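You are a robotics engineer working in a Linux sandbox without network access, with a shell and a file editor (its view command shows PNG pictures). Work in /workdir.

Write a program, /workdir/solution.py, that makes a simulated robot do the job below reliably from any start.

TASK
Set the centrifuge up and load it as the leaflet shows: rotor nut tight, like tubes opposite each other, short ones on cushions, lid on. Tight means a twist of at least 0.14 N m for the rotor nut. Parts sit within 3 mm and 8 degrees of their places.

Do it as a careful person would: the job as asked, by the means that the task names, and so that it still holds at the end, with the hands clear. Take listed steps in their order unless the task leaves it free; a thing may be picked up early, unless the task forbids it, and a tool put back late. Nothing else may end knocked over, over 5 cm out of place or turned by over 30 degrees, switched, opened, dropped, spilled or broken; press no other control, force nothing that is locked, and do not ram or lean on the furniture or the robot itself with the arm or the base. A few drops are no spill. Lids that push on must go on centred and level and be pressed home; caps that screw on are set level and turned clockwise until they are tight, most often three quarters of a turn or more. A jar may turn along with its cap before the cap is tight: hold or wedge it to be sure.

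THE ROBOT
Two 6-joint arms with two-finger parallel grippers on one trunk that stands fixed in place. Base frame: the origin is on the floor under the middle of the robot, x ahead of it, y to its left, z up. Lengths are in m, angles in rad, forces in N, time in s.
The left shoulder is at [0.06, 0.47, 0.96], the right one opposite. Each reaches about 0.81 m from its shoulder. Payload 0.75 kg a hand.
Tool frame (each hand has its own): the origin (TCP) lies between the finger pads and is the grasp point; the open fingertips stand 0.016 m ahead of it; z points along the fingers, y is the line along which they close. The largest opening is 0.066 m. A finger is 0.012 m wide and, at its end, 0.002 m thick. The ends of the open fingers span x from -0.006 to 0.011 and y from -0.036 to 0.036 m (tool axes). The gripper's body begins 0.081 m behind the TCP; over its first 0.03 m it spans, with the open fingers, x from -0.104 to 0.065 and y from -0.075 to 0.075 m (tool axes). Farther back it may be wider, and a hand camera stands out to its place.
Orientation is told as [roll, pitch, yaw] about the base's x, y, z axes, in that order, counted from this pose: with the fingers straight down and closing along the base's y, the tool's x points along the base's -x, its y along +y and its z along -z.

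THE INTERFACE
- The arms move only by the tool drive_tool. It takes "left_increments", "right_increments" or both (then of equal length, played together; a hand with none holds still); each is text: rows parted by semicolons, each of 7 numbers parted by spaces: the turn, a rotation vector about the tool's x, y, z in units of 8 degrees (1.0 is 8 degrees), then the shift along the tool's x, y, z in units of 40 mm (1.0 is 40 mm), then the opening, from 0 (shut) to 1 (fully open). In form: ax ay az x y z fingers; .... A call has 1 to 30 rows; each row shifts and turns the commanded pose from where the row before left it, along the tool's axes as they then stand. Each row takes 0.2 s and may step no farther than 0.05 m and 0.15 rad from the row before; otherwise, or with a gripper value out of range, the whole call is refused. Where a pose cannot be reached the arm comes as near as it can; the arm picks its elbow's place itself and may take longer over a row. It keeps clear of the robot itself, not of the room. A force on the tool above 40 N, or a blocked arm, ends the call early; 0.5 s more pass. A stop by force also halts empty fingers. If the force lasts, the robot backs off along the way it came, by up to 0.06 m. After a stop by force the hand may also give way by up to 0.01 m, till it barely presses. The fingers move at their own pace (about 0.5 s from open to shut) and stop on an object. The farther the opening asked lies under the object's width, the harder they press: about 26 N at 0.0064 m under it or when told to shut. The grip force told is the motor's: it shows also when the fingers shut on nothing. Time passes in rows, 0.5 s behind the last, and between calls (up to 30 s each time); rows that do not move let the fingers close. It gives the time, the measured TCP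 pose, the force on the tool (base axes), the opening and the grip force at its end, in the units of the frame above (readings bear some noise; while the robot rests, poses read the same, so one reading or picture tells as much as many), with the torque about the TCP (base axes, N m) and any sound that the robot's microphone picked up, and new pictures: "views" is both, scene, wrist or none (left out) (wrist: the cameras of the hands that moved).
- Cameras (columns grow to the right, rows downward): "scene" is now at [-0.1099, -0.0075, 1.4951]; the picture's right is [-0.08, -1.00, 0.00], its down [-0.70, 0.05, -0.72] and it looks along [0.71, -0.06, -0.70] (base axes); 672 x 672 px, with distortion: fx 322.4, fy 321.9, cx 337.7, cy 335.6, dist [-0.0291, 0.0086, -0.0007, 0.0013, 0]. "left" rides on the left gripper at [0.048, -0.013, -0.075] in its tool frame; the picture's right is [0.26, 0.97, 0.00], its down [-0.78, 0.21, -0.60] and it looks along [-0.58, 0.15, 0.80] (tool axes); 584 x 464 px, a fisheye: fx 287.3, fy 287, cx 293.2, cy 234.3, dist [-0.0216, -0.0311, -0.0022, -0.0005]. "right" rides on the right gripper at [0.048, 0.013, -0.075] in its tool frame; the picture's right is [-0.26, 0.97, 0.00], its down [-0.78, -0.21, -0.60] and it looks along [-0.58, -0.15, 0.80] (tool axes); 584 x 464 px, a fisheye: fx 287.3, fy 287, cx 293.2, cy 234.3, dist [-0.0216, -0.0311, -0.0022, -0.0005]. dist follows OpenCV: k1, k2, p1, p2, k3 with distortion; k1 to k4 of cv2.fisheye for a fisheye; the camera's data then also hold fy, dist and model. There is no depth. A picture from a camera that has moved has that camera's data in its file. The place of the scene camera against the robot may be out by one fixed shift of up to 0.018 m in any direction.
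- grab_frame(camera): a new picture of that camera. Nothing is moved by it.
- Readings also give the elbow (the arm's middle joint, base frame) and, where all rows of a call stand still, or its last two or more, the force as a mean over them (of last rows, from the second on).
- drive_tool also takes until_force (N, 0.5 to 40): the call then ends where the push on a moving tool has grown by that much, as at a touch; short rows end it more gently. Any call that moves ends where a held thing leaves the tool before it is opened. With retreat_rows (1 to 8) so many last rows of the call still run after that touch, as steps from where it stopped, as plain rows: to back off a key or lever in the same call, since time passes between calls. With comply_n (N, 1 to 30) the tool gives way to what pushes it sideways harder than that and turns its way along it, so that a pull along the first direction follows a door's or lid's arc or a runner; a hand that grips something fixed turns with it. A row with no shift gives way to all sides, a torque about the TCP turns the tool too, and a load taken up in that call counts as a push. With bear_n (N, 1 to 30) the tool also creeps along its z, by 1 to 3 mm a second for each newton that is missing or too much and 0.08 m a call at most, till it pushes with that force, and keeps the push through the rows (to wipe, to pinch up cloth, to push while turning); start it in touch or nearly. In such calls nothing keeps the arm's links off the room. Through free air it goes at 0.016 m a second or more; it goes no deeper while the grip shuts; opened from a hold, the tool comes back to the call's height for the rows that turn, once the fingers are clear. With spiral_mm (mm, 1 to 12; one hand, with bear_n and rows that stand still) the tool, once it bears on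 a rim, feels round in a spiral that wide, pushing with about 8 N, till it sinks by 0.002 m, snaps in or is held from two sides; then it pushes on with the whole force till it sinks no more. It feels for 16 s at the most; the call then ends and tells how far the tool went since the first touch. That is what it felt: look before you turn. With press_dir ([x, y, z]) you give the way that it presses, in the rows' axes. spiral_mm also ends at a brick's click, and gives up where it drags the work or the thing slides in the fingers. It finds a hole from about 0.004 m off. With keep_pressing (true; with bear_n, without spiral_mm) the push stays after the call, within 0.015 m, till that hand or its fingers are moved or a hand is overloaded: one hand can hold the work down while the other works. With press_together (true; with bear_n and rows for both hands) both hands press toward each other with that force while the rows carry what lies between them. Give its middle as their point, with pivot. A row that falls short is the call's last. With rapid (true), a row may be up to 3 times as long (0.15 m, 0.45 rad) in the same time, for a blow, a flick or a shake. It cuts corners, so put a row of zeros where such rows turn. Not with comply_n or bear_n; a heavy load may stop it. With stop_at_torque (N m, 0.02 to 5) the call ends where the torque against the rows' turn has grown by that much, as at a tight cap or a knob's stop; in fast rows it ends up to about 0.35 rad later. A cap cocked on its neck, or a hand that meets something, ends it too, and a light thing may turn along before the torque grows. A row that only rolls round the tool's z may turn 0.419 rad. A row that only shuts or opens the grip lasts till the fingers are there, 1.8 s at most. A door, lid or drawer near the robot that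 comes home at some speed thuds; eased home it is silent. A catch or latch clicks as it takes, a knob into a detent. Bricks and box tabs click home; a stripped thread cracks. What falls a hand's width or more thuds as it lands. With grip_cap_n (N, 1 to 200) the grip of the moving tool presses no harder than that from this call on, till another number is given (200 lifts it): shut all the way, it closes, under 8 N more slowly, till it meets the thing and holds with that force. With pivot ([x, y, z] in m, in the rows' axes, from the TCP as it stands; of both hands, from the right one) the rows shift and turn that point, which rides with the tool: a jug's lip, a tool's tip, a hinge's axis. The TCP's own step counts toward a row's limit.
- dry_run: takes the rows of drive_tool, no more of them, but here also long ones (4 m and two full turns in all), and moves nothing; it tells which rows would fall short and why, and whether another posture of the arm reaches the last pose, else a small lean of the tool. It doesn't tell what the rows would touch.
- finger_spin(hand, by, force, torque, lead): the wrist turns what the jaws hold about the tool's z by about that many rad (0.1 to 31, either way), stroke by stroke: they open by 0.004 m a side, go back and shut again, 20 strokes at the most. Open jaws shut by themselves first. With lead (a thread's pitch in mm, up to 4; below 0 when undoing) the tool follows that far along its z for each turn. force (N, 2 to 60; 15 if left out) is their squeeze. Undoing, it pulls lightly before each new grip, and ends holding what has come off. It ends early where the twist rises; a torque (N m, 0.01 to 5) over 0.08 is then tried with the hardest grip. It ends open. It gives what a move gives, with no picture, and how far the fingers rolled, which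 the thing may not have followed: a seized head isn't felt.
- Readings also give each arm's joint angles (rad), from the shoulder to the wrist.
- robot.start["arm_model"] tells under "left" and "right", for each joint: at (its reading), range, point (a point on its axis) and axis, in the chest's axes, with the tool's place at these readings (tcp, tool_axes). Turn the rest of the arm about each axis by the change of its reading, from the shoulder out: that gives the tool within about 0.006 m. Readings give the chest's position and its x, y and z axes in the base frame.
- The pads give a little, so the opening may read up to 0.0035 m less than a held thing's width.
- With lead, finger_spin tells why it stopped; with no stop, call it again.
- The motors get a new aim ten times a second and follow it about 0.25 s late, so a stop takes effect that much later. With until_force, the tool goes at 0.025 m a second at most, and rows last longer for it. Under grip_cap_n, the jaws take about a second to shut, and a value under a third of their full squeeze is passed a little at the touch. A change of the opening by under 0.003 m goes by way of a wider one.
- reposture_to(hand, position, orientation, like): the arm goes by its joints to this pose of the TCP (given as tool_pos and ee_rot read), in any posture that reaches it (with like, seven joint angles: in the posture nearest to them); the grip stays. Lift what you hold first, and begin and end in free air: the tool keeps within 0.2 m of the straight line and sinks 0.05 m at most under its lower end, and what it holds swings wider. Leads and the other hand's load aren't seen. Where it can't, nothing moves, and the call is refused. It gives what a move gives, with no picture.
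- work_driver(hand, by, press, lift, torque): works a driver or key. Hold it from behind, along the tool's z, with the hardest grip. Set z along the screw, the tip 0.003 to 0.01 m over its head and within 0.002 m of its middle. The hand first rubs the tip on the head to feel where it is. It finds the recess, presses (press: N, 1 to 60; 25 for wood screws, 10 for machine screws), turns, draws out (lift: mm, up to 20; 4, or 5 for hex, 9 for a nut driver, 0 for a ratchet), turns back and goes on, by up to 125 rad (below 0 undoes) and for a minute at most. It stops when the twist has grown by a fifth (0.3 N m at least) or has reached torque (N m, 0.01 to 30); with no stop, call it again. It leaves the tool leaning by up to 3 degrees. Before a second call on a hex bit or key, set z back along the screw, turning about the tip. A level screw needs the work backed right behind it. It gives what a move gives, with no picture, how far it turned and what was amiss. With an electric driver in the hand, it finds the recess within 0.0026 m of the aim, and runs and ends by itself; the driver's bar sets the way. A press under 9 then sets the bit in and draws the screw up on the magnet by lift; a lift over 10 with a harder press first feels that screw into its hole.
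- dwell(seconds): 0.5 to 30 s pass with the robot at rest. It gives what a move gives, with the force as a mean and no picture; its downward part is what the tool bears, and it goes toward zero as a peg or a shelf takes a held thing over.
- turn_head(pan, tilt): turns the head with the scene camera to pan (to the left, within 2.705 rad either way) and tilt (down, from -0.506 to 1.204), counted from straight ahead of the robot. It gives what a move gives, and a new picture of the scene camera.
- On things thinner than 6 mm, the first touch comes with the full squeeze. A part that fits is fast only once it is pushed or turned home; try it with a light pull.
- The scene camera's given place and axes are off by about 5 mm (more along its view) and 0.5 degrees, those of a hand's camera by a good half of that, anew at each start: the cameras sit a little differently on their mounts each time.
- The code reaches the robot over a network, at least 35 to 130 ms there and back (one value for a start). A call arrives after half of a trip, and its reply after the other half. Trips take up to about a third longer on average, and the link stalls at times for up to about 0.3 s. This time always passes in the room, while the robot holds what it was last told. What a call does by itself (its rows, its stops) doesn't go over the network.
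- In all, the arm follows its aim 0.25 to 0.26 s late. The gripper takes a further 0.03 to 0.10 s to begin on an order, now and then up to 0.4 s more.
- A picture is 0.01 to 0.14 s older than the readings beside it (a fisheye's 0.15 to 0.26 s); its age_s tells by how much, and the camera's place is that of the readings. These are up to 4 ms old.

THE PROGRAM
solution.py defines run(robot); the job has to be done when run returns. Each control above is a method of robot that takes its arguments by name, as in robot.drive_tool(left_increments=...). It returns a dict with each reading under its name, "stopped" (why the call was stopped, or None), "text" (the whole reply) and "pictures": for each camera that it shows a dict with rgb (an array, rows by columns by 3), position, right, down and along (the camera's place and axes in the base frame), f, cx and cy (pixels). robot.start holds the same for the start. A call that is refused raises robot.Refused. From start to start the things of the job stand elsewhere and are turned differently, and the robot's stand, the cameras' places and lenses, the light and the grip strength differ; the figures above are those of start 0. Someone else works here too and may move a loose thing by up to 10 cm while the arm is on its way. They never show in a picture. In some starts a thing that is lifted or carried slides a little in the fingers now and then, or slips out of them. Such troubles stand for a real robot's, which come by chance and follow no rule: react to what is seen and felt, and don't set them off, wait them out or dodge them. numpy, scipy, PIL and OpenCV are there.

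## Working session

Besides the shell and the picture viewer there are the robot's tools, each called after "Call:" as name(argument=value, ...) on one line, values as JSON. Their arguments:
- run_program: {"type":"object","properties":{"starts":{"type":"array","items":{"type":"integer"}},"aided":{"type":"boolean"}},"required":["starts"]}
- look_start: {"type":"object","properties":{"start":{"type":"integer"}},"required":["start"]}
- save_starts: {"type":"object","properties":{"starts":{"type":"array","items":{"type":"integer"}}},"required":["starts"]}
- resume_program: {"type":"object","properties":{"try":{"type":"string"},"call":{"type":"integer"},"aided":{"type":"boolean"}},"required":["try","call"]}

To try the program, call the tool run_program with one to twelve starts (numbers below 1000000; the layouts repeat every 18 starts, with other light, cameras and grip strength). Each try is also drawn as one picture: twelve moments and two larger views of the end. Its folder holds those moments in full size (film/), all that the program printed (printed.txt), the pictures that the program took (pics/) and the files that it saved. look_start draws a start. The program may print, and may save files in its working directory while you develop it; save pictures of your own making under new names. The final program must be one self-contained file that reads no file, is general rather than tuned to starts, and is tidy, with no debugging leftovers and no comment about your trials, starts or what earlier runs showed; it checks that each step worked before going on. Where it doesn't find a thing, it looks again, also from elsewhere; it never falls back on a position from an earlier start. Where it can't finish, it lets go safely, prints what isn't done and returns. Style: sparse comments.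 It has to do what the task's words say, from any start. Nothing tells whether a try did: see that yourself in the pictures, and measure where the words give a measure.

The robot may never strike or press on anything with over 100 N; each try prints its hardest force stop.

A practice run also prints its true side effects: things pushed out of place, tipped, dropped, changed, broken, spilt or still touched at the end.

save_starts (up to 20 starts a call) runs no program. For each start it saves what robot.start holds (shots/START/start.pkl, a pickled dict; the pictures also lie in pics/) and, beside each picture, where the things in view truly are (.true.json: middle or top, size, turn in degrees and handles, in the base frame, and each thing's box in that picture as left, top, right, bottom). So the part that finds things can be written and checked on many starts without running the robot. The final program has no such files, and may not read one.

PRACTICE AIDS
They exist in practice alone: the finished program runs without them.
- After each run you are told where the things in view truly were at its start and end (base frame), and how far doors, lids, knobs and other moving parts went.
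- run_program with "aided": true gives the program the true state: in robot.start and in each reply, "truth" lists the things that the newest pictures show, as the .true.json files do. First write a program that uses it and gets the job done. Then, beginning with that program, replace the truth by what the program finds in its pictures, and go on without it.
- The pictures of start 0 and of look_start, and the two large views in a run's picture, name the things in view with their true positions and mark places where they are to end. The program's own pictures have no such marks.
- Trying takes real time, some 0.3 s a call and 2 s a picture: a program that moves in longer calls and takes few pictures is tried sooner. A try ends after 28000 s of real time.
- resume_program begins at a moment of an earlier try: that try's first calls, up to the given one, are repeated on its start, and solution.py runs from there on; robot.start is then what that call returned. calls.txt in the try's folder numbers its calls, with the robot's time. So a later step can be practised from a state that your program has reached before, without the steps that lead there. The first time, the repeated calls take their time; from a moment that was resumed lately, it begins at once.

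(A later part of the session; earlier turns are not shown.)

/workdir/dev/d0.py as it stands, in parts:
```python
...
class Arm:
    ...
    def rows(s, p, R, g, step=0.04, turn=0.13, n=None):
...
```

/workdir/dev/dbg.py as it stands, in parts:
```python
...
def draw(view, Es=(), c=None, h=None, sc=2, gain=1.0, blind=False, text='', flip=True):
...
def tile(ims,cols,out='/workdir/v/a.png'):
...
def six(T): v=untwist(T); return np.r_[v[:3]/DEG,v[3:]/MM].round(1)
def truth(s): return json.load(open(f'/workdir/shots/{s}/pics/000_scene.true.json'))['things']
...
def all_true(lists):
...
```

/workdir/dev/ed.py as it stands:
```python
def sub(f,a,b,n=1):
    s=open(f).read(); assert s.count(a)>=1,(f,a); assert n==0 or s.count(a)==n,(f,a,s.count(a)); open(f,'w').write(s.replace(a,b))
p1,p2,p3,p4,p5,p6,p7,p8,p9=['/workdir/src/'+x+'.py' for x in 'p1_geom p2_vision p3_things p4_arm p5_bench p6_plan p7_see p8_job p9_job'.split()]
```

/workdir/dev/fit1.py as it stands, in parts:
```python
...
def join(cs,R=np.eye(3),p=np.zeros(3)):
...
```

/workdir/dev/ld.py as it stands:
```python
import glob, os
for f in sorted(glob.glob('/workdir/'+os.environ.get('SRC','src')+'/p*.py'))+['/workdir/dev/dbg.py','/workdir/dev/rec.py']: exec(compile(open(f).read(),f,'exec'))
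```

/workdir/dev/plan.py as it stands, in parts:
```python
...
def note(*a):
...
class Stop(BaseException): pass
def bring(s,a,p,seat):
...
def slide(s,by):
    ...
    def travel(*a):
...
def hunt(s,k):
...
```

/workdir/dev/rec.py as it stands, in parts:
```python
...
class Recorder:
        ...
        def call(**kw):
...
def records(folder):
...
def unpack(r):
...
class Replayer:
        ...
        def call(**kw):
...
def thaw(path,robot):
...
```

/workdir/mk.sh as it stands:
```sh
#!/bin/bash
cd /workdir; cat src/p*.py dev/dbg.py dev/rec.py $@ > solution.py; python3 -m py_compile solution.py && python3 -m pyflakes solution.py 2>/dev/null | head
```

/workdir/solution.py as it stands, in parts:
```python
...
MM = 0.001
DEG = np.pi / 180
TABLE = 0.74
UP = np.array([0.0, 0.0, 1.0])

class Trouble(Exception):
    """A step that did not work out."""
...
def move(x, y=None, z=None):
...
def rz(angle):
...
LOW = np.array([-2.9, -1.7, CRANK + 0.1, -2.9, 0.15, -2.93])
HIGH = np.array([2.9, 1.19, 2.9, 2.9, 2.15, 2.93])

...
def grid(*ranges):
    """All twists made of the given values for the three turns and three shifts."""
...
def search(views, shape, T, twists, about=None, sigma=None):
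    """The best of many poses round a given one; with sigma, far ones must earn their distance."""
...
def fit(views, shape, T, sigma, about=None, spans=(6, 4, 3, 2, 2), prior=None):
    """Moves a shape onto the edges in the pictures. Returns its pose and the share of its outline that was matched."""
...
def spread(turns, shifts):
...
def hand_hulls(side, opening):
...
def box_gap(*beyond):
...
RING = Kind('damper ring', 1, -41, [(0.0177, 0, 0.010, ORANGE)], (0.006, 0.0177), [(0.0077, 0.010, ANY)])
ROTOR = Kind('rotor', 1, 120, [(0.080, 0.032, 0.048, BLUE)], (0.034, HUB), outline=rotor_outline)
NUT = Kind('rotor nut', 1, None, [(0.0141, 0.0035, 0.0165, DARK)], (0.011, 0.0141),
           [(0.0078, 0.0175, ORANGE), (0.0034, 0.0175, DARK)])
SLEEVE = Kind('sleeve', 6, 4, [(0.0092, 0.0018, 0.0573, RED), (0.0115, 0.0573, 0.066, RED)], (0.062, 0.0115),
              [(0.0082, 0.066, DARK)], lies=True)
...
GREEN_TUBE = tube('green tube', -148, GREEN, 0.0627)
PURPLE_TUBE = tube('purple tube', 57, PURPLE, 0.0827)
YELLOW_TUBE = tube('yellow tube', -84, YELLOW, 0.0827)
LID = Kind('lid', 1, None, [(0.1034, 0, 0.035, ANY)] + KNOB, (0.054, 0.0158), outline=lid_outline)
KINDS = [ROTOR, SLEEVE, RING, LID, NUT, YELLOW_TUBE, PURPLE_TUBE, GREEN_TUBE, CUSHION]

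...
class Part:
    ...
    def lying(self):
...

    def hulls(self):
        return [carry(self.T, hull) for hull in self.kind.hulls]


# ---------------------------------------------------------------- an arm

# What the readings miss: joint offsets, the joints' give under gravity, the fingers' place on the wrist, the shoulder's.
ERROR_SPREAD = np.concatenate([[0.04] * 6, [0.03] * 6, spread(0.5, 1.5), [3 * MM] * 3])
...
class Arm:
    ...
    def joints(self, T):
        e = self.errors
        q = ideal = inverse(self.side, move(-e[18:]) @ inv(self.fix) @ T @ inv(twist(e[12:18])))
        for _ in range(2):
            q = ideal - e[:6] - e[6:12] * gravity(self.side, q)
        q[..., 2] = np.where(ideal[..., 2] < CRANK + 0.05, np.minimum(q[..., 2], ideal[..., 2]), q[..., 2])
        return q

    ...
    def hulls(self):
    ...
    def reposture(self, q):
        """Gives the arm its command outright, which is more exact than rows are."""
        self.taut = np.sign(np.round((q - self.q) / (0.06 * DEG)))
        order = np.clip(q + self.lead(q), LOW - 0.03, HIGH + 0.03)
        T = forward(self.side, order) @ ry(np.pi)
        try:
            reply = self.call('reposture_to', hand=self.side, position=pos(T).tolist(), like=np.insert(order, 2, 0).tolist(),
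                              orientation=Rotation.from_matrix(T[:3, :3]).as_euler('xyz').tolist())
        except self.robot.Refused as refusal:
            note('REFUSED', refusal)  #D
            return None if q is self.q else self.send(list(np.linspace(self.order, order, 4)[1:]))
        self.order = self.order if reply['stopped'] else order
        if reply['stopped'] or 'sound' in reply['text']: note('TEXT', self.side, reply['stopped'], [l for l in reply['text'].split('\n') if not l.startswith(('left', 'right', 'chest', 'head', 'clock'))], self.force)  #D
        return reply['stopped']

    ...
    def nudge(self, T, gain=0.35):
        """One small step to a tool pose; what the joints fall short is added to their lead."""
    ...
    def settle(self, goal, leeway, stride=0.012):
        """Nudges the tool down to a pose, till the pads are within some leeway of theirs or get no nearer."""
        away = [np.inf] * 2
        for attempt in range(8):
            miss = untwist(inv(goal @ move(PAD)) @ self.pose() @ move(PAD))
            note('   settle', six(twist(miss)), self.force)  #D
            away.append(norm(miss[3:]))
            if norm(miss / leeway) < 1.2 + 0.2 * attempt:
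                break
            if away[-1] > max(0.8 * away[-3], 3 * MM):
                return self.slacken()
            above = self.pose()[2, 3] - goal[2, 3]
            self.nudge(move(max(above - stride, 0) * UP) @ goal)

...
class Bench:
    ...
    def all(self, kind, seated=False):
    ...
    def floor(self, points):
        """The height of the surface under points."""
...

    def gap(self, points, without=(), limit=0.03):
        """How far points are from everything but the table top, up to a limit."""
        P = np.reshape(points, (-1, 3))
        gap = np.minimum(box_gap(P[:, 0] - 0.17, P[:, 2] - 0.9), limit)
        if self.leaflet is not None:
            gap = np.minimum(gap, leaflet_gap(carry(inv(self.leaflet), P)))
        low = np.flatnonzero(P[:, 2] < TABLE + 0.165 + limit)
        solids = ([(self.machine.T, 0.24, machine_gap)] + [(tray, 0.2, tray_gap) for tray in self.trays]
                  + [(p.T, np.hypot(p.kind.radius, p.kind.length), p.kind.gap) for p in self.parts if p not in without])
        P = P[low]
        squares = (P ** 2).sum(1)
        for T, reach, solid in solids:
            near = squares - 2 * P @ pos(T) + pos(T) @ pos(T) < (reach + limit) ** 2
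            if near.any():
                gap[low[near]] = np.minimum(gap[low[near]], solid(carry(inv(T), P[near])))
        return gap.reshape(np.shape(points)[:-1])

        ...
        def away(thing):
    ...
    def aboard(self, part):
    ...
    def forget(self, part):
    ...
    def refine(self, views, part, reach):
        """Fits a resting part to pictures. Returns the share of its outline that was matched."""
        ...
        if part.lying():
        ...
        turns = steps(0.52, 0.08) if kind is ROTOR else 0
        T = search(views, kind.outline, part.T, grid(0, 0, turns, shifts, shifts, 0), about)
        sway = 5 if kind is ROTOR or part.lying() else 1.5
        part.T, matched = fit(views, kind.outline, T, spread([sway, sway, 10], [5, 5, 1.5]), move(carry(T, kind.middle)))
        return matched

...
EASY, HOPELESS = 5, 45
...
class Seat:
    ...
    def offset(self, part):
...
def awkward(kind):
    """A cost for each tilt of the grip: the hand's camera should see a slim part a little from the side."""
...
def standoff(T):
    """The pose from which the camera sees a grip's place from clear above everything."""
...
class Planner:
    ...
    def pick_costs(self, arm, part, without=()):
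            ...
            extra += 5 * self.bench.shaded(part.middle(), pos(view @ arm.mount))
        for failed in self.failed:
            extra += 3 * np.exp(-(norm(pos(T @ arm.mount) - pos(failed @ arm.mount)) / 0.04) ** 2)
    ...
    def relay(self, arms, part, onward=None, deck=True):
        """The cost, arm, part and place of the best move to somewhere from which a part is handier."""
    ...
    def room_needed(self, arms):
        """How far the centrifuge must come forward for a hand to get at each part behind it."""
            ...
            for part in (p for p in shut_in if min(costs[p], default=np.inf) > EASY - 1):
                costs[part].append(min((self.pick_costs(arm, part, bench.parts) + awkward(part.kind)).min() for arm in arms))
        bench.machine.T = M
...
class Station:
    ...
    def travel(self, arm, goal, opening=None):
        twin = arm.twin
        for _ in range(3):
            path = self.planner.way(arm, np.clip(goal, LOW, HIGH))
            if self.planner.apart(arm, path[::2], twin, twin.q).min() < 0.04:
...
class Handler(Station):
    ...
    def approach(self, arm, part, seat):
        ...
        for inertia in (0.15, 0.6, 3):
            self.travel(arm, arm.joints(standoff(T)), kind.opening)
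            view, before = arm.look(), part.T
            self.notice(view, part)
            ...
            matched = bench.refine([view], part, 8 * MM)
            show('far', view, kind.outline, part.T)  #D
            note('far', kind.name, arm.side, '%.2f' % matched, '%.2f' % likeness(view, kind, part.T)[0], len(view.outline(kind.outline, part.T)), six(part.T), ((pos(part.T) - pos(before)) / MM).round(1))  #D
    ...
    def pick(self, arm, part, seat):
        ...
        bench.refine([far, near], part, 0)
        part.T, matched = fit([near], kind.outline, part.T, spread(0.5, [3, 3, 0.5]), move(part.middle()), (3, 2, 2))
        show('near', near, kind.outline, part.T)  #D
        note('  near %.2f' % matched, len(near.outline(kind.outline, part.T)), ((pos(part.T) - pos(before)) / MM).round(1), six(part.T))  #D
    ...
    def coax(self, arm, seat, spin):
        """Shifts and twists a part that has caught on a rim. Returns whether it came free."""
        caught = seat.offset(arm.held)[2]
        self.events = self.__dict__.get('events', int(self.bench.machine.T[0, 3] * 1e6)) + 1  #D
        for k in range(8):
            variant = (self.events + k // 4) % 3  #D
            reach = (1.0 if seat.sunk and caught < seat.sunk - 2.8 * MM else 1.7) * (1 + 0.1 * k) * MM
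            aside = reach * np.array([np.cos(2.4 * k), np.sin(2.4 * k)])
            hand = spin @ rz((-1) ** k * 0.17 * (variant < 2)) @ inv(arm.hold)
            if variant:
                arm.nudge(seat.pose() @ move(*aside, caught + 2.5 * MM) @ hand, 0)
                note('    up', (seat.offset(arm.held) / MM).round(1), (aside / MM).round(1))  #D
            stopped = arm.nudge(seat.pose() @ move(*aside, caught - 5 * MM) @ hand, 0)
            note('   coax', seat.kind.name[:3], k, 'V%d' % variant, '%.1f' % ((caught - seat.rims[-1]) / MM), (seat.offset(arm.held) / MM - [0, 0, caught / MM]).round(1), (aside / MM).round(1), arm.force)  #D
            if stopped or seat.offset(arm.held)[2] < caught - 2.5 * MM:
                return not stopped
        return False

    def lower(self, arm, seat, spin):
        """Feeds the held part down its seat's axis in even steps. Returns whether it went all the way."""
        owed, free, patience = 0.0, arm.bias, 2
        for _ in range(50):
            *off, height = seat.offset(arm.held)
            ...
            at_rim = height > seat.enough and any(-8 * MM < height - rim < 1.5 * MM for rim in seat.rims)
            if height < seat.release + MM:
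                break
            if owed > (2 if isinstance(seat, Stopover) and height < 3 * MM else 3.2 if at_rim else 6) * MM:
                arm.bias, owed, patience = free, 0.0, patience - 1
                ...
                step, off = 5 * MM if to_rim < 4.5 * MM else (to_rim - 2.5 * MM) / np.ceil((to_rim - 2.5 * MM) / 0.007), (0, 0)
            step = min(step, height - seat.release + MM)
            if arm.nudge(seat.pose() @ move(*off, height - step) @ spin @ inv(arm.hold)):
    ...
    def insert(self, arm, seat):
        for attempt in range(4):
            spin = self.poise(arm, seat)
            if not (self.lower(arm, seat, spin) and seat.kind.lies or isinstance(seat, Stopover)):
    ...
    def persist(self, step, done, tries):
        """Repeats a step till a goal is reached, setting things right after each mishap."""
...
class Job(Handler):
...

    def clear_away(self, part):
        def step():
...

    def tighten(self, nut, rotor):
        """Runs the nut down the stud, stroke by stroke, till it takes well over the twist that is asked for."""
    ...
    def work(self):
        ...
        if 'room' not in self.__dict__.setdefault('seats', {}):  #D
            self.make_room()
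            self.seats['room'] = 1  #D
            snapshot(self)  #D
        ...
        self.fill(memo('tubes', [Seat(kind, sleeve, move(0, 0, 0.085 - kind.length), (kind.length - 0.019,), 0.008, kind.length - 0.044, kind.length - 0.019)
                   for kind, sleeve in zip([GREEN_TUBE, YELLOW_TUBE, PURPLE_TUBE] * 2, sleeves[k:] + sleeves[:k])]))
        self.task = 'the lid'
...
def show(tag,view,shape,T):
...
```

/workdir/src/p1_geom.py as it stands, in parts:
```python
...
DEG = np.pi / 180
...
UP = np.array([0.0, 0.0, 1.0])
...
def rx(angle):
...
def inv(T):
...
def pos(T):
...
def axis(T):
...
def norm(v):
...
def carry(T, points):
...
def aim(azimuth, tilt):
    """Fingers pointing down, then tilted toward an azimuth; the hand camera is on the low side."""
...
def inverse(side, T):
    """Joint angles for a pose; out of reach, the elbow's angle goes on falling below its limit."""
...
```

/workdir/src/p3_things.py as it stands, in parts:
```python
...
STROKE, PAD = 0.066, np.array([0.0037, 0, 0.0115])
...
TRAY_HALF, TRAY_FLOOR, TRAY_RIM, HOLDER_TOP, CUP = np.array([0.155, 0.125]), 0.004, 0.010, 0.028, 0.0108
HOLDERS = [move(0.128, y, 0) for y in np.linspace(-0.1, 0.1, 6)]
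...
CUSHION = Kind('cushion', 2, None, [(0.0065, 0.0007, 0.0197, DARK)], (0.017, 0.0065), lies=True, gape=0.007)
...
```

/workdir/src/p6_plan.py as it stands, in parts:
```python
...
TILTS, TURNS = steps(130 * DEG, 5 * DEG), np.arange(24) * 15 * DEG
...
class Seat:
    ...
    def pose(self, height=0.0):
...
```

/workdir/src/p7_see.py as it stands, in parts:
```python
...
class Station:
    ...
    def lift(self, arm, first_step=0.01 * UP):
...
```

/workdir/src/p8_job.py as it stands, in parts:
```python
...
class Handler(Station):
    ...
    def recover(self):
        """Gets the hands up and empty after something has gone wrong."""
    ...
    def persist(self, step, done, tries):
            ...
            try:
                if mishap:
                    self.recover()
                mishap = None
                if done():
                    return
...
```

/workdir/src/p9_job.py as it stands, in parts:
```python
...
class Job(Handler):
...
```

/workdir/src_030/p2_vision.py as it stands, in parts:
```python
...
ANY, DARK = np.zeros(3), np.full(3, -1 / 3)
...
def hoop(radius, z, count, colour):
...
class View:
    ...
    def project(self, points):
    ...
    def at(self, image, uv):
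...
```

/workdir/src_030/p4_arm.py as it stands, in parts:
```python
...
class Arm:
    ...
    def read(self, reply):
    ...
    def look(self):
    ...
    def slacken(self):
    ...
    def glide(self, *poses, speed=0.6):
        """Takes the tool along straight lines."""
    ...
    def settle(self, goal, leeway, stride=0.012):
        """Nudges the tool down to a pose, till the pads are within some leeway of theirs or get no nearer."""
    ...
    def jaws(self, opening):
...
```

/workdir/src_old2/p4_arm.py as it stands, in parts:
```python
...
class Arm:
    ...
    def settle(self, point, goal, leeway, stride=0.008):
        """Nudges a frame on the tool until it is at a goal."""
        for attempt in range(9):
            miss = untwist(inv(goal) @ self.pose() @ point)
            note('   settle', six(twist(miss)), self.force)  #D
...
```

```bash
cd /workdir && cat > /tmp/a.py <<'E'
exec(open('/workdir/dev/ld.py').read())
R=records('/workdir/runs/030_start44'); job=thaw('/workdir/runs/030_start44/snap/0058.pkl',None); b=job.bench
ts=all_true([r.get('truth') for _,_,r in R[:200]])
for k,T,t in ts:
    if k is CUSHION: print({a:v for a,v in t.items() if a!='box'})
print([ (t['name'],t['centre'],t['size'],t['yaw']) for t in truth(8)])
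print([carry(b.trays[0],pos(h)).round(4) for h in HOLDERS], six(b.trays[0]))
for p in b.parts:
    if pos(p.T)[1]>0: print(p.kind.name,six(p.T))
c=np.array([0.566,0.273,0.765]); ims=[]
for n,(name,kw,r) in enumerate(R[:700]):
    for s,p in (r.get('pictures') or {}).items():
        if s=='scene' or n<5: continue
        a=[a for a in job.arms if a.side==s][0]; a.fix=np.eye(4)
        p=unpack(r)['pictures'][s]; v=View(p,a.white); q=inverse(s,v.T@inv(a.told_mount)); v.T=a.pose(q)@a.mount
        d=pos(v.T)-c; uv=v.project(c)
        if norm(d)<0.36 and d[2]/norm(d)>0.7 and not v.at(v.blind,uv): ims.append((norm(d),draw(v,c=uv.astype(int),h=60,sc=3,text='%d %.2f %.2f'%(n,norm(d),d[2]/norm(d)),gain=1.3)))
ims.sort(key=lambda x:x[0]); tile([i for _,i in ims[:10]],5); print(len(ims))
E
python3 /tmp/a.py
```

```text
{'name': 'tube cushion', 'centre': [0.261, 0.22, 0.75], 'size': [0.013, 0.013, 0.02], 'yaw': 29.0, 'tilt': 0, 'foot_top_z': [0.74, 0.76]}
{'name': 'tube cushion', 'centre': [0.565, 0.275, 0.754], 'size': [0.013, 0.013, 0.02], 'yaw': -144.0, 'tilt': 0, 'foot_top_z': [0.744, 0.764]}
[('centrifuge', [0.423, -0.015, 0.794], [0.24, 0.29, 0.108], -87.0), ('damper ring', [0.565, 0.503, 0.745], [0.036, 0.036, 0.01], -7.0), ('rotor', [0.44, 0.285, 0.767], [0.152, 0.171, 0.046], -90.0), ('tube sleeve', [0.651, 0.138, 0.773], [0.024, 0.022, 0.066], -103.0), ('yellow-capped tube', [0.555, -0.228, 0.785], [0.016, 0.016, 0.083], -87.0), ('tube sleeve', [0.439, 0.149, 0.777], [0.024, 0.022, 0.066], -8.0), ('purple-capped tube', [0.56, -0.348, 0.785], [0.016, 0.016, 0.083], -87.0), ('tube sleeve', [0.537, 0.169, 0.777], [0.024, 0.022, 0.066], 119.0), ('tube cushion', [0.261, 0.22, 0.75], [0.013, 0.013, 0.02], 29.0), ('short green-capped tube', [0.541, -0.549, 0.771], [0.016, 0.016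, 0.063], -114.0), ('tube sleeve', [0.616, 0.192, 0.773], [0.024, 0.022, 0.066], 167.0), ('yellow-capped tube', [0.559, -0.308, 0.785], [0.016, 0.016, 0.083], -87.0), ('tube sleeve', [0.607, 0.33, 0.773], [0.024, 0.022, 0.066], -85.0), ('purple-capped tube', [0.557, -0.268, 0.785], [0.016, 0.016, 0.083], -87.0), ('tube sleeve', [0.517, 0.433, 0.773], [0.024, 0.022, 0.066], 31.0), ('short green-capped tube', [0.62, -0.164, 0.771], [0.016, 0.016, 0.063], 143.0)]
[array([0.57, 0.15, 0.74]), array([0.57, 0.19, 0.74]), array([0.57, 0.23, 0.74]), array([0.57, 0.27, 0.74]), array([0.57, 0.31, 0.74]), array([0.57, 0.35, 0.74])] [  0.    0.   -0.2 438.3 253.2 740. ]
rotor [  0.7   0.6  29.6 442.6 283.3 742.5]
sleeve [  0.4   0.2  -0.  610.3 328.  739.5]
sleeve [  0.   -0.2  -0.  654.5 133.8 741.4]
sleeve [ -2.7   0.5  -0.  618.1 186.1 739.3]
sleeve [ -0.2   0.8   0.  520.1 430.7 740.5]
sleeve [  0.1  -0.3   0.  443.2 146.2 744.3]
sleeve [  0.9  -0.1  -0.1 540.6 167.  744.3]
damper ring [ -1.   -1.2   0.1 568.9 500.7 739. ]
rotor nut [ -0.5  -0.2   0.  371.5 393.2 740.4]
cushion [ -0.4   0.8  -0.  262.9 218.9 738.7]
13
```

View /workdir/v/a.png

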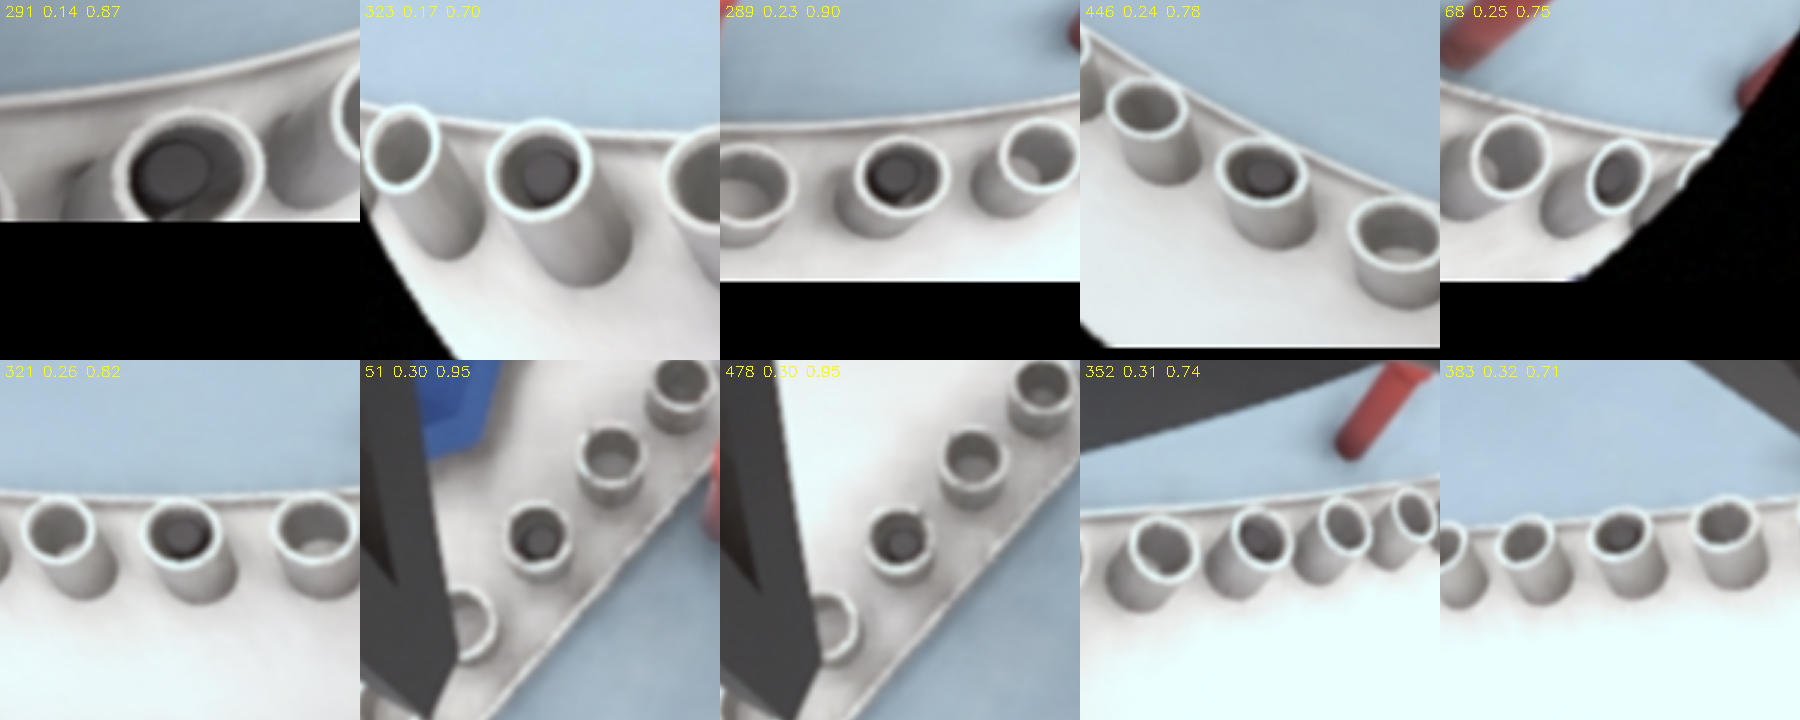

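```bash
cd /workdir && rm -rf src_031 && cp -r src src_031 && cat > /tmp/e.py <<'E'
exec(open('/workdir/dev/ed.py').read())
# joint limit
sub(p1,"HIGH = np.array([2.9, 1.19, 2.9, 2.9, 2.15, 2.93])","HIGH = np.array([2.9, 1.205, 2.9, 2.9, 2.15, 2.93])")
sub(p4,"LOW - 0.03, HIGH + 0.03)","LOW - 0.03, HIGH + 0.015)")
sub(p4,"away = [np.inf] * 2","away = [np.inf] * 3")
sub(p4,"0.8 * away[-3]","0.8 * away[-4]")
sub(p4,"for attempt in range(8):\n            miss","for attempt in range(9):\n            miss")
# the wall
sub(p5,"""    def gap(self, points, without=(), limit=0.03):""","""    def off_wall(self, points):
        \"\"\"How far points are from the wall along the right end of the table.\"\"\"
        return points[..., 1] - self.machine.T[1, 3] + HALF_TABLE

    def gap(self, points, without=(), limit=0.03):""")
sub(p5,"gap = np.minimum(box_gap(P[:, 0] - 0.17, P[:, 2] - 0.9), limit)","gap = np.minimum(np.minimum(box_gap(P[:, 0] - 0.17, P[:, 2] - 0.9), self.off_wall(P)), limit)")
sub(p1,"TABLE = 0.74\n","TABLE, HALF_TABLE = 0.74, 0.70\n")
sub(p6,"""        for failed in self.failed:""","""        extra += 1000 * np.maximum(0.012 - self.bench.off_wall(carry(standoff(T), np.vstack(hand_hulls(arm.side, 0)[-5:]))).min(-1), 0)
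        for failed in self.failed:""")
# standing tubes are found by their caps; one picture gives the depth by the surface under the part
sub(p3,"""    def hulls(self):
        return [carry(self.T, hull) for hull in self.kind.hulls]""","""    def hulls(self):
        return [carry(self.T, hull) for hull in self.kind.hulls]

    def outline(self, eye):
        \"\"\"What a resting part is found by: of a standing tube, the cap alone.\"\"\"
        E = self.kind.outline(eye)
        return E[E[:, 6:].any(1)] if self.kind in TUBES and not self.lying() else E""")
sub(p3,"KINDS = [ROTOR, SLEEVE, RING, LID, NUT, YELLOW_TUBE, PURPLE_TUBE, GREEN_TUBE, CUSHION]","TUBES = [GREEN_TUBE, YELLOW_TUBE, PURPLE_TUBE]\nKINDS = [ROTOR, SLEEVE, RING, LID, NUT, YELLOW_TUBE, PURPLE_TUBE, GREEN_TUBE, CUSHION]")
sub(p9,"zip([GREEN_TUBE, YELLOW_TUBE, PURPLE_TUBE] * 2,","zip(TUBES * 2,")
sub(p5,"""        T = search(views, kind.outline, part.T, grid(0, 0, turns, shifts, shifts, 0), about)
        sway = 5 if kind is ROTOR or part.lying() else 1.5
        part.T, matched = fit(views, kind.outline, T, spread([sway, sway, 10], [5, 5, 1.5]), move(carry(T, kind.middle)))
        return matched""","""        T = search(views, part.outline, part.T, grid(0, 0, turns, shifts, shifts, 0), about)
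        sway = 5 if kind is ROTOR else 0 if kind in TUBES or part.lying() else 1.5
        part.T, matched = fit(views, part.outline, T, spread([sway, sway, 10], [5, 5, 1.5]), move(carry(T, kind.middle)))
        if len(views) == 1 and kind.radius < 0.05:
            self.ground(part, pos(views[0].T))
        return matched

    def ground(self, part, eye):
        \"\"\"One picture tells the distance badly: slides a part along the line of sight onto the surface under it.\"\"\"
        middle, kind = part.middle(), part.kind
        drop = middle[2] - self.floor(middle) - (kind.radius if part.lying() else kind.middle[2])
        if abs(drop) < 0.012 and not self.aboard(part):
            part.T = move(-drop * (middle - eye) / min(middle[2] - eye[2], -0.05)) @ part.T""")
sub(p8,"part.T, matched = fit([near], kind.outline, part.T, spread(0.5, [3, 3, 0.5])","part.T, matched = fit([near], part.outline, part.T, spread(0.5 * (kind not in TUBES), [3, 3, 0.5])")
sub(p8,"show('near', near, kind.outline, part.T)","show('near', near, part.outline, part.T)")
sub(p8,"show('far', view, kind.outline, part.T)","show('far', view, part.outline, part.T)")
# a stopped approach is not repeated the same way
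sub(p8,"""            self.travel(arm, arm.joints(standoff(T)), kind.opening)
            view, before""","""            self.planner.failed.append(T)
            self.travel(arm, arm.joints(standoff(T)), kind.opening)
            self.planner.failed.pop()
            view, before""")
sub(p7,"        for _ in range(3):\n            path = self.planner.way","        for _ in range(2):\n            path = self.planner.way")
# coax
a=open(p8).read(); i=a.index("        caught = seat.offset(arm.held)[2]\n"); j=a.index("    def lower(")
open(p8,'w').write(a[:i]+"""        caught = seat.offset(arm.held)[2]
        entered = caught < seat.sunk - 2.8 * MM and seat.sunk
        for k in range(6 if entered else 3):
            aside = (1.0 if entered else 1.5) * (1 + 0.1 * k) * MM * np.array([np.cos(2.4 * k), np.sin(2.4 * k)])
            hand = spin @ rz((-1) ** k * 0.17) @ inv(arm.hold)
            arm.nudge(seat.pose() @ move(*aside, caught + (2.5 if entered else 4) * MM) @ hand, 0)
            note('    up', (seat.offset(arm.held) / MM).round(1), (aside / MM).round(1))  #D
            stopped = arm.nudge(seat.pose() @ move(*aside, caught - (5 if entered else 3.5) * MM) @ hand, 0)
            note('   coax', seat.kind.name[:3], k, 'V1', '%.1f' % ((caught - seat.rims[-1]) / MM), (seat.offset(arm.held) / MM - [0, 0, caught / MM]).round(1), (aside / MM).round(1), arm.force)  #D
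            if stopped or seat.offset(arm.held)[2] < caught - 2.2 * MM:
                return not stopped
        return False

"""+a[j:])
sub(p8,'"""Shifts and twists a part that has caught on a rim. Returns whether it came free."""','"""Lifts, shifts and twists a part that has caught on a rim. Returns whether it came free."""')
sub(p8,"for attempt in range(4):\n            spin = self.poise","for attempt in range(5):\n            spin = self.poise")
# stopovers: gentler touch
sub(p8,"""        owed, free, patience = 0.0, arm.bias, 2
""","""        owed, free, patience, unloaded = 0.0, arm.bias, 2, arm.force[2]
""")
sub(p8,"""            if height < seat.release + MM:
                break
            if owed > (2 if isinstance(seat, Stopover) and height < 3 * MM else 3.2 if at_rim else 6) * MM:""","""            landing = isinstance(seat, Stopover) and height < 3 * MM
            unloaded = unloaded if landing else arm.force[2]
            if height < seat.release + MM or landing and (owed > 1.5 * MM or arm.force[2] > unloaded + 4):
                break
            if owed > (3.2 if at_rim else 6) * MM:""")
sub(p8,"step = min(step, height - seat.release + MM)","step = min(3.5 * MM if landing else step, height - seat.release + MM)")
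# making room
sub(p6,"""                costs[part].append(min((self.pick_costs(arm, part, bench.parts) + awkward(part.kind)).min() for arm in arms))""",
"""                worse = Part(part.kind, move(2 * MM, 0, -MM) @ part.T)
                costs[part].append(min((self.pick_costs(arm, worse, bench.parts) + awkward(part.kind)).min() for arm in arms))""")
a=open(p9).read(); i=a.index("    def clear_away("); j=a.index("    def tighten(")
open(p9,'w').write(a[:i]+'''    def clear_away(self, kind, spot):
        """Moves a part from a spot to a handier place."""
        def left():
            self.hunt(kind)
            return [part for part in self.bench.all(kind) if norm(part.middle() - spot) < 0.025]

        def step():
            cost, arm, part, place = self.planner.relay(self.arms, left()[0], deck=False)
            if cost > HOPELESS:
                self.bench.forget(part)
                raise Trouble('no hand can get at the %s' % kind.name)
            self.bring(arm, part, place)

        self.persist(step, lambda: not left(), 6)

    def make_room(self):
        """Draws the centrifuge forward off parts that are shut in behind it, and leaves it near its place."""
        machine, needs = self.bench.machine, self.planner.room_needed(self.arms)
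        origin, need, aims = pos(machine.T), max(needs.values(), default=0), iter((0.018, 0.026, 0.033))
        try:
            if need:
                self.slide(-need)
            for kind, spot in [(part.kind, part.middle()) for part in needs if need > 0.04]:
                self.clear_away(kind, spot)
        finally:
            self.persist(lambda: self.slide(origin[0] - next(aims) - machine.T[0, 3]), lambda: norm(pos(machine.T) - origin) < 0.041, 3)

'''+a[j:])
sub(p9,"            self.make_room()\n","            self.task = 'making room behind the centrifuge'\n            self.make_room()\n")
E
python3 /tmp/e.py && ./mk.sh && python3 dev/und.py solution.py; (python3 dev/plan.py 0 1 2 3 4 5 6 7 8 > /tmp/p1.txt 2>&1 &) ; python3 dev/plan.py 9 10 11 12 13 14 15 16 17 > /tmp/p2.txt 2>&1; sleep 20; cat /tmp/p1.txt /tmp/p2.txt
```

```text
Still running in the background as job /tmp/bash_jobs.1000/d5757ba7f3f3 (pid 9589).
```

```bash
cd /workdir && cat > /tmp/e.py <<'E'
exec(open('/workdir/dev/ed.py').read())
sub(p5,"part.T = move(-drop * (middle - eye) / min(middle[2] - eye[2], -0.05)) @ part.T","part.T = move(np.clip(drop, -5 * MM, 5 * MM) * (middle - eye) / max(eye[2] - middle[2], 0.05)) @ part.T")
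sub(p8,"""                if mishap:
                    self.recover()
                mishap = None
""","""                self.recover()
                mishap = None
""")
E
python3 /tmp/e.py; cat > dev/x11.py <<'E'

# ---- experiment: the cushion in a cup
TIP = np.array([0.0037, 0, 0.0165])
def cup_outline(eye): return hoop(CUP, HOLDER_TOP, 36, DARK)
def cup_truth(job):
    return [(t['centre'], t.get('tilt'), t['foot_top_z']) for t in job.robot.truth or [] if 'cushion' in t['name'] and t['centre'][0] > 0.4]
def raw(arm, rows, **o):
    text = '; '.join(' '.join('%.6f' % v for v in (*np.array(r[:6]) / np.repeat([8 * DEG, 0.04], 3), r[6] / STROKE)) for r in rows)
    arm.grip = rows[-1][6] / STROKE
    r = arm.call('drive_tool', **{arm.side + '_increments': text}, **o)
    if r['stopped']: note('STOP', r['stopped'])
def wiggle(w, n=12, a=0.1):
    s = np.array([0, 1, 0, -1, 0, 1, 0, -1, 0, 0, 0, 0, 0, 0, 0, 0, 0, 0, 0][:n + 1]) * a
    return [[0, 0, d, 0, 0, 0, w] for d in np.diff(s)]
def cups_test(job, index):
    b, arm, pl = job.bench, job.arms[0], job.planner
    def over(i, az=None):
        arm.fix = np.eye(4); cup = b.trays[0] @ HOLDERS[i]
        if az is None:
            T = move(pos(cup) + 0.035 * UP) @ aim(TURNS, 0) @ move(-TIP)
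            az = TURNS[pl.cost(arm, [T], 0.03).argmin()]
        T = move(pos(cup) + HOLDER_TOP * UP) @ aim(az, 0) @ move(-TIP)
        job.travel(arm, arm.joints(move(0.12 * UP) @ T), 0.024)
        view = arm.look(); b.trays[0], m = fit([view], tray_outline, b.trays[0], spread([0, 0, 1], [4, 4, 0]), cup, (9, 6, 4, 3))
        cup = b.trays[0] @ HOLDERS[i]; T = move(pos(cup) + HOLDER_TOP * UP) @ aim(az, 0) @ move(-TIP)
        arm.glide(move(0.06 * UP) @ T, move(0.018 * UP) @ T)
        return recentre(cup), az
    def recentre(cup):
        view = arm.look()
        cup2, m = fit([view], cup_outline, cup, spread(0, [3, 3, 0]), spans=(10, 7, 4, 3, 2))
        show('cup', view, cup_outline, cup2); note('cup %.2f' % m, six(inv(cup) @ cup2)[3:], six(cup2)[3:], cup_truth(job))
        return cup2
    def tip(cup, point=TIP): return ((carry(arm.pose(), point) - pos(cup) - HOLDER_TOP * UP) / MM).round(1)
    def down(): return (-UP @ arm.pose()[:3, :3]).tolist()
    def start(cup, az, w, tilt=0):
        T = move(pos(cup) + (HOLDER_TOP + 0.002) * UP) @ aim(az, tilt) @ move(-TIP)
        arm.jaws(w); arm.settle(T, spread(1.5, [0.5, 0.5, 1]), 0.007)
        note('start w %.1f' % (arm.opening / MM), tip(cup), arm.force); return T
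    def back(T):
        arm.slacken(); arm.glide(move(0.016 * UP) @ T, speed=0.3)
    cup, az = over(index + 1)
    for w in (0.023, 0.016, 0.014, 0.012, 0.006, 0.0):
        T = start(cup, az, w)
        for f in (5, 12, 24):
            raw(arm, wiggle(w), bear_n=f, press_dir=down())
            note('DEPTH w %.0f f %d' % (w / MM, f), '%.1f' % (arm.opening / MM), tip(cup), arm.force)
        if w in (0.014, 0.0): arm.look()
        back(T); cup = recentre(cup)
    job.lift(arm)
    cup, az = over(index)
    def result(tag, T):
        w = arm.opening
        back(T); arm.glide(move(0.03 * UP) @ T, speed=0.3); arm.look()
        note('RESULT', tag, 'shut %.1f lifted %.1f' % (w / MM, arm.opening / MM), cup_truth(job))
        if arm.opening > 0.006:
            arm.glide(move(0.012 * UP) @ T, speed=0.3); arm.settle(T, spread(1.5, [0.5, 0.5, 1]), 0.005)
            arm.jaws(0.02); back(T)
        arm.jaws(0.024); arm.glide(move(0.016 * UP) @ T)
    for w, f, cap in ((0.015, 10, 200), (0.014, 10, 200), (0.015, 18, 200), (0.014, 18, 200), (0.013, 18, 200), (0.016, 26, 200), (0.0145, 26, 200),
                      (0.0135, 26, 200), (0.015, 18, 8), (0.014, 26, 8), (0.017, 18, 200), (0.019, 18, 12)):
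        T = start(cup, az, w)
        raw(arm, wiggle(w, 14), bear_n=f, press_dir=down(), grip_cap_n=cap)
        note('in w %.1f f %d' % (w / MM, f), '%.1f' % (arm.opening / MM), tip(cup), arm.force)
        arm.look()
        raw(arm, wiggle(w, 6, 0) + wiggle(0, 8, 0), bear_n=f, press_dir=down())
        note('shut', '%.1f' % (arm.opening / MM), tip(cup), arm.force)
        result('A w %.1f f %d cap %d' % (w / MM, f, cap), T); cup = recentre(cup)
    for lean, w, cap, keep in ((28, 0.026, 8, 0), (-28, 0.026, 8, 0), (28, 0.026, 25, 0), (-28, 0.026, 25, 1), (15, 0.024, 4, 0), (-15, 0.024, 8, 0), (0, 0.022, 8, 0)):
        s = 1 if lean >= 0 else -1
        point = TIP + [0, s * (w / 2 - 0.0006), 0]; R = aim(az, 0); u = s * R[:3, 1]
        def pose(l, y, z): return move(pos(cup) + (HOLDER_TOP + z) * UP + y * u) @ R @ rx(-l * DEG) @ move(-point)
        T = pose(lean, 0.007, 0.002); note('B', lean, 'lean check', axis(T) @ u, 'cost', pl.cost(arm, [pose(lean, 0.007, 0.02)[None]], w))
        arm.jaws(w); arm.glide(pose(0, 0.007, 0.03), pose(lean, 0.007, 0.025), pose(lean, 0.007, 0.012)); arm.settle(T, spread(1.5, [0.5, 0.5, 1]), 0.005)
        note('start', tip(cup, point), u)
        raw(arm, wiggle(w, 12, 0.03), bear_n=6, press_dir=down(), grip_cap_n=cap); note('in', tip(cup, point), arm.force); arm.look(); note(cup_truth(job))
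        arm.slacken(); z = tip(cup, point)[2] * MM
        if not keep:
            for k, l in enumerate((0.66, 0.33, 0)): arm.nudge(pose(lean * l, 0.0025 + 0.0045 * l, min(z, -0.008) - 0.001))
        note('upright', tip(cup, point), arm.force); arm.look(); note(cup_truth(job))
        raw(arm, wiggle(0, 10, 0), comply_n=2); note('shut', '%.1f' % (arm.opening / MM), tip(cup, point), arm.force)
        arm.slacken(); P = arm.pose()
        for h in (4, 8, 12, 18):
            arm.nudge(move(h * MM * UP) @ P, 0.6); arm.look(); note('lift', h, '%.1f' % (arm.opening / MM), tip(cup, point), arm.force, cup_truth(job))
        arm.glide(move(0.04 * UP) @ P, speed=0.3)
        T = move(pos(cup) + (HOLDER_TOP + 0.002) * UP) @ aim(az, 0) @ move(-TIP); arm.glide(move(0.03 * UP) @ T)
        result('B %d cap %d' % (lean, cap), T); cup = recentre(cup)
_room = Job.make_room
def make_room(job):
    if len(job.bench.all(CUSHION)) < 2 and job.robot.start.get('truth') and any(t['name'] == 'damper ring' and abs(t['centre'][0] - 0.565) + abs(t['centre'][1] - 0.503) < 0.006 for t in job.robot.start['truth']):
        cups_test(job, 3); raise Done
    _room(job)
Job.make_room = make_room
E
sleep 240; cat /tmp/p1.txt /tmp/p2.txt
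```

```text
L0 cus:l1.1/10/e2.38,0.95 cus:l4.5/55/e1.80,1.27 98s
L1 [(slee, [32.1, 15.2, 5.4, 1.3]), (damp, [13.8, 13.8, 13.8, 13.8, 13.8, 13.8])] slidel4.4 slider2.1 sle:r1.4/45/e0.81,1.43>[ 0.52 -0.62] slidel8.1 slider2.3 dam:l14.5/45/e0.80,1.46>[ 0.33 -0.05] cus:r0.9/10/e1.10,1.29 cus:l0.2/20/e2.18,1.25>[ 0.33 -0.05] cus:r0.8/10/e1.48,1.59 178s
L2 [(slee, [37.3, 18.2, 14.1, 1.9])] slidel2.1 slider2.9 sle:l2.7/50/e0.79,1.54>[0.53 0.56] slidel2.2 slider2.2 cus:l0.8/10/e1.35,1.17 cus:l1.1/10/e2.32,0.99 127s
L3 [(damp, [11.6, 11.6, 11.6, 11.6, 11.6, 11.6, 11.6])] dam:l14.8/50/e0.84,1.40>[ 0.37 -0.04] rot:l8.8/40/e1.48,0.60 rot:l3.6/45/e1.76,0.78 sle:r4.7/-5/e0.59,1.24 sle:l0.5/40/e0.99,1.54>[ 0.37 -0.04] sle:l3.3/55/e0.75,1.42>[ 0.37 -0.04] cus:r1.4/10/e0.82,1.42 cus:l0.1/15/e1.88,1.04>[ 0.37 -0.04] cus:r0.8/10/e1.34,1.27 168s
L4 [(slee, [4.3, 4.3, 3.0])] sle:r4.0/65/e0.80,1.31 cus:l1.0/10/e2.48,1.22 cus:l1.5/15/e1.61,1.22 96s
L5 [(slee, [19.7, 3.7])] slidel2.6 slider2.2 sle:r3.7/45/e0.62,1.63 cus:l0.9/10/e1.59,1.01 cus:l4.3/60/e1.72,1.44 117s
L9 [(damp, [91.5, 62.3, 19.8, 4.0]), (roto, [18.6, 11.8, 3.4])] slidel4.0 slider2.1 dam:r5.2/45/e0.79,1.73>[ 0.42 -0.62] rot:r0.9/25/e0.90,1.44>[ 0.62 -0.62] slidel3.9 slider2.3 cus:l4.4/60/e1.45,1.05 cus:l0.2/10/e1.94,1.03>[ 0.31 -0.05] cus:r0.8/10/e1.56,1.64 173s
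L10 (added cushion) cus:l1.2/10/e1.26,0.88 cus:l4.2/60/e1.74,1.35 103s
L11 [(slee, [4.3, 4.3, 4.3, 2.4]), (gree, [30.2, 14.4, 4.6, 1.3])] slidel2.1 slider3.0 gre:l2.3/40/e0.80,1.37>[0.63 0.32] slidel2.3 slider2.2 sle:r4.1/60/e0.73,1.21 cus:l1.0/10/e2.40,1.09 cus:l1.2/10/e2.25,0.94 120s
L12 [(slee, [33.0, 4.0]), (roto, [18.3, 18.3, 18.3, 18.3, 18.3, 18.3]), (cush, [9.3, 9.3, 9.3, 9.3, 9.3, 9.3])] slidel2.5 slider2.1 rot:l10.7/25/e0.78,1.04 sle:l4.0/45/e0.60,1.20 cus:l0.1/15/e1.62,1.60>[0.33 0.04] cus:r0.9/10/e1.01,1.29 cus:l8.9/10/e1.22,0.99 169s
L13 [(slee, [51.1, 41.9, 8.3, 4.0])] slidel2.8 slider2.1 sle:r3.6/50/e0.64,1.65>[ 0.47 -0.58] slidel2.2 slider2.3 cus:l1.1/10/e2.08,0.91 cus:l1.0/35/e0.93,1.75>[0.35 0.04] cus:r1.0/10/e0.93,1.02 151s
L14 cus:l1.1/10/e2.46,1.04 cus:l2.8/75/e1.45,1.33 98s
```

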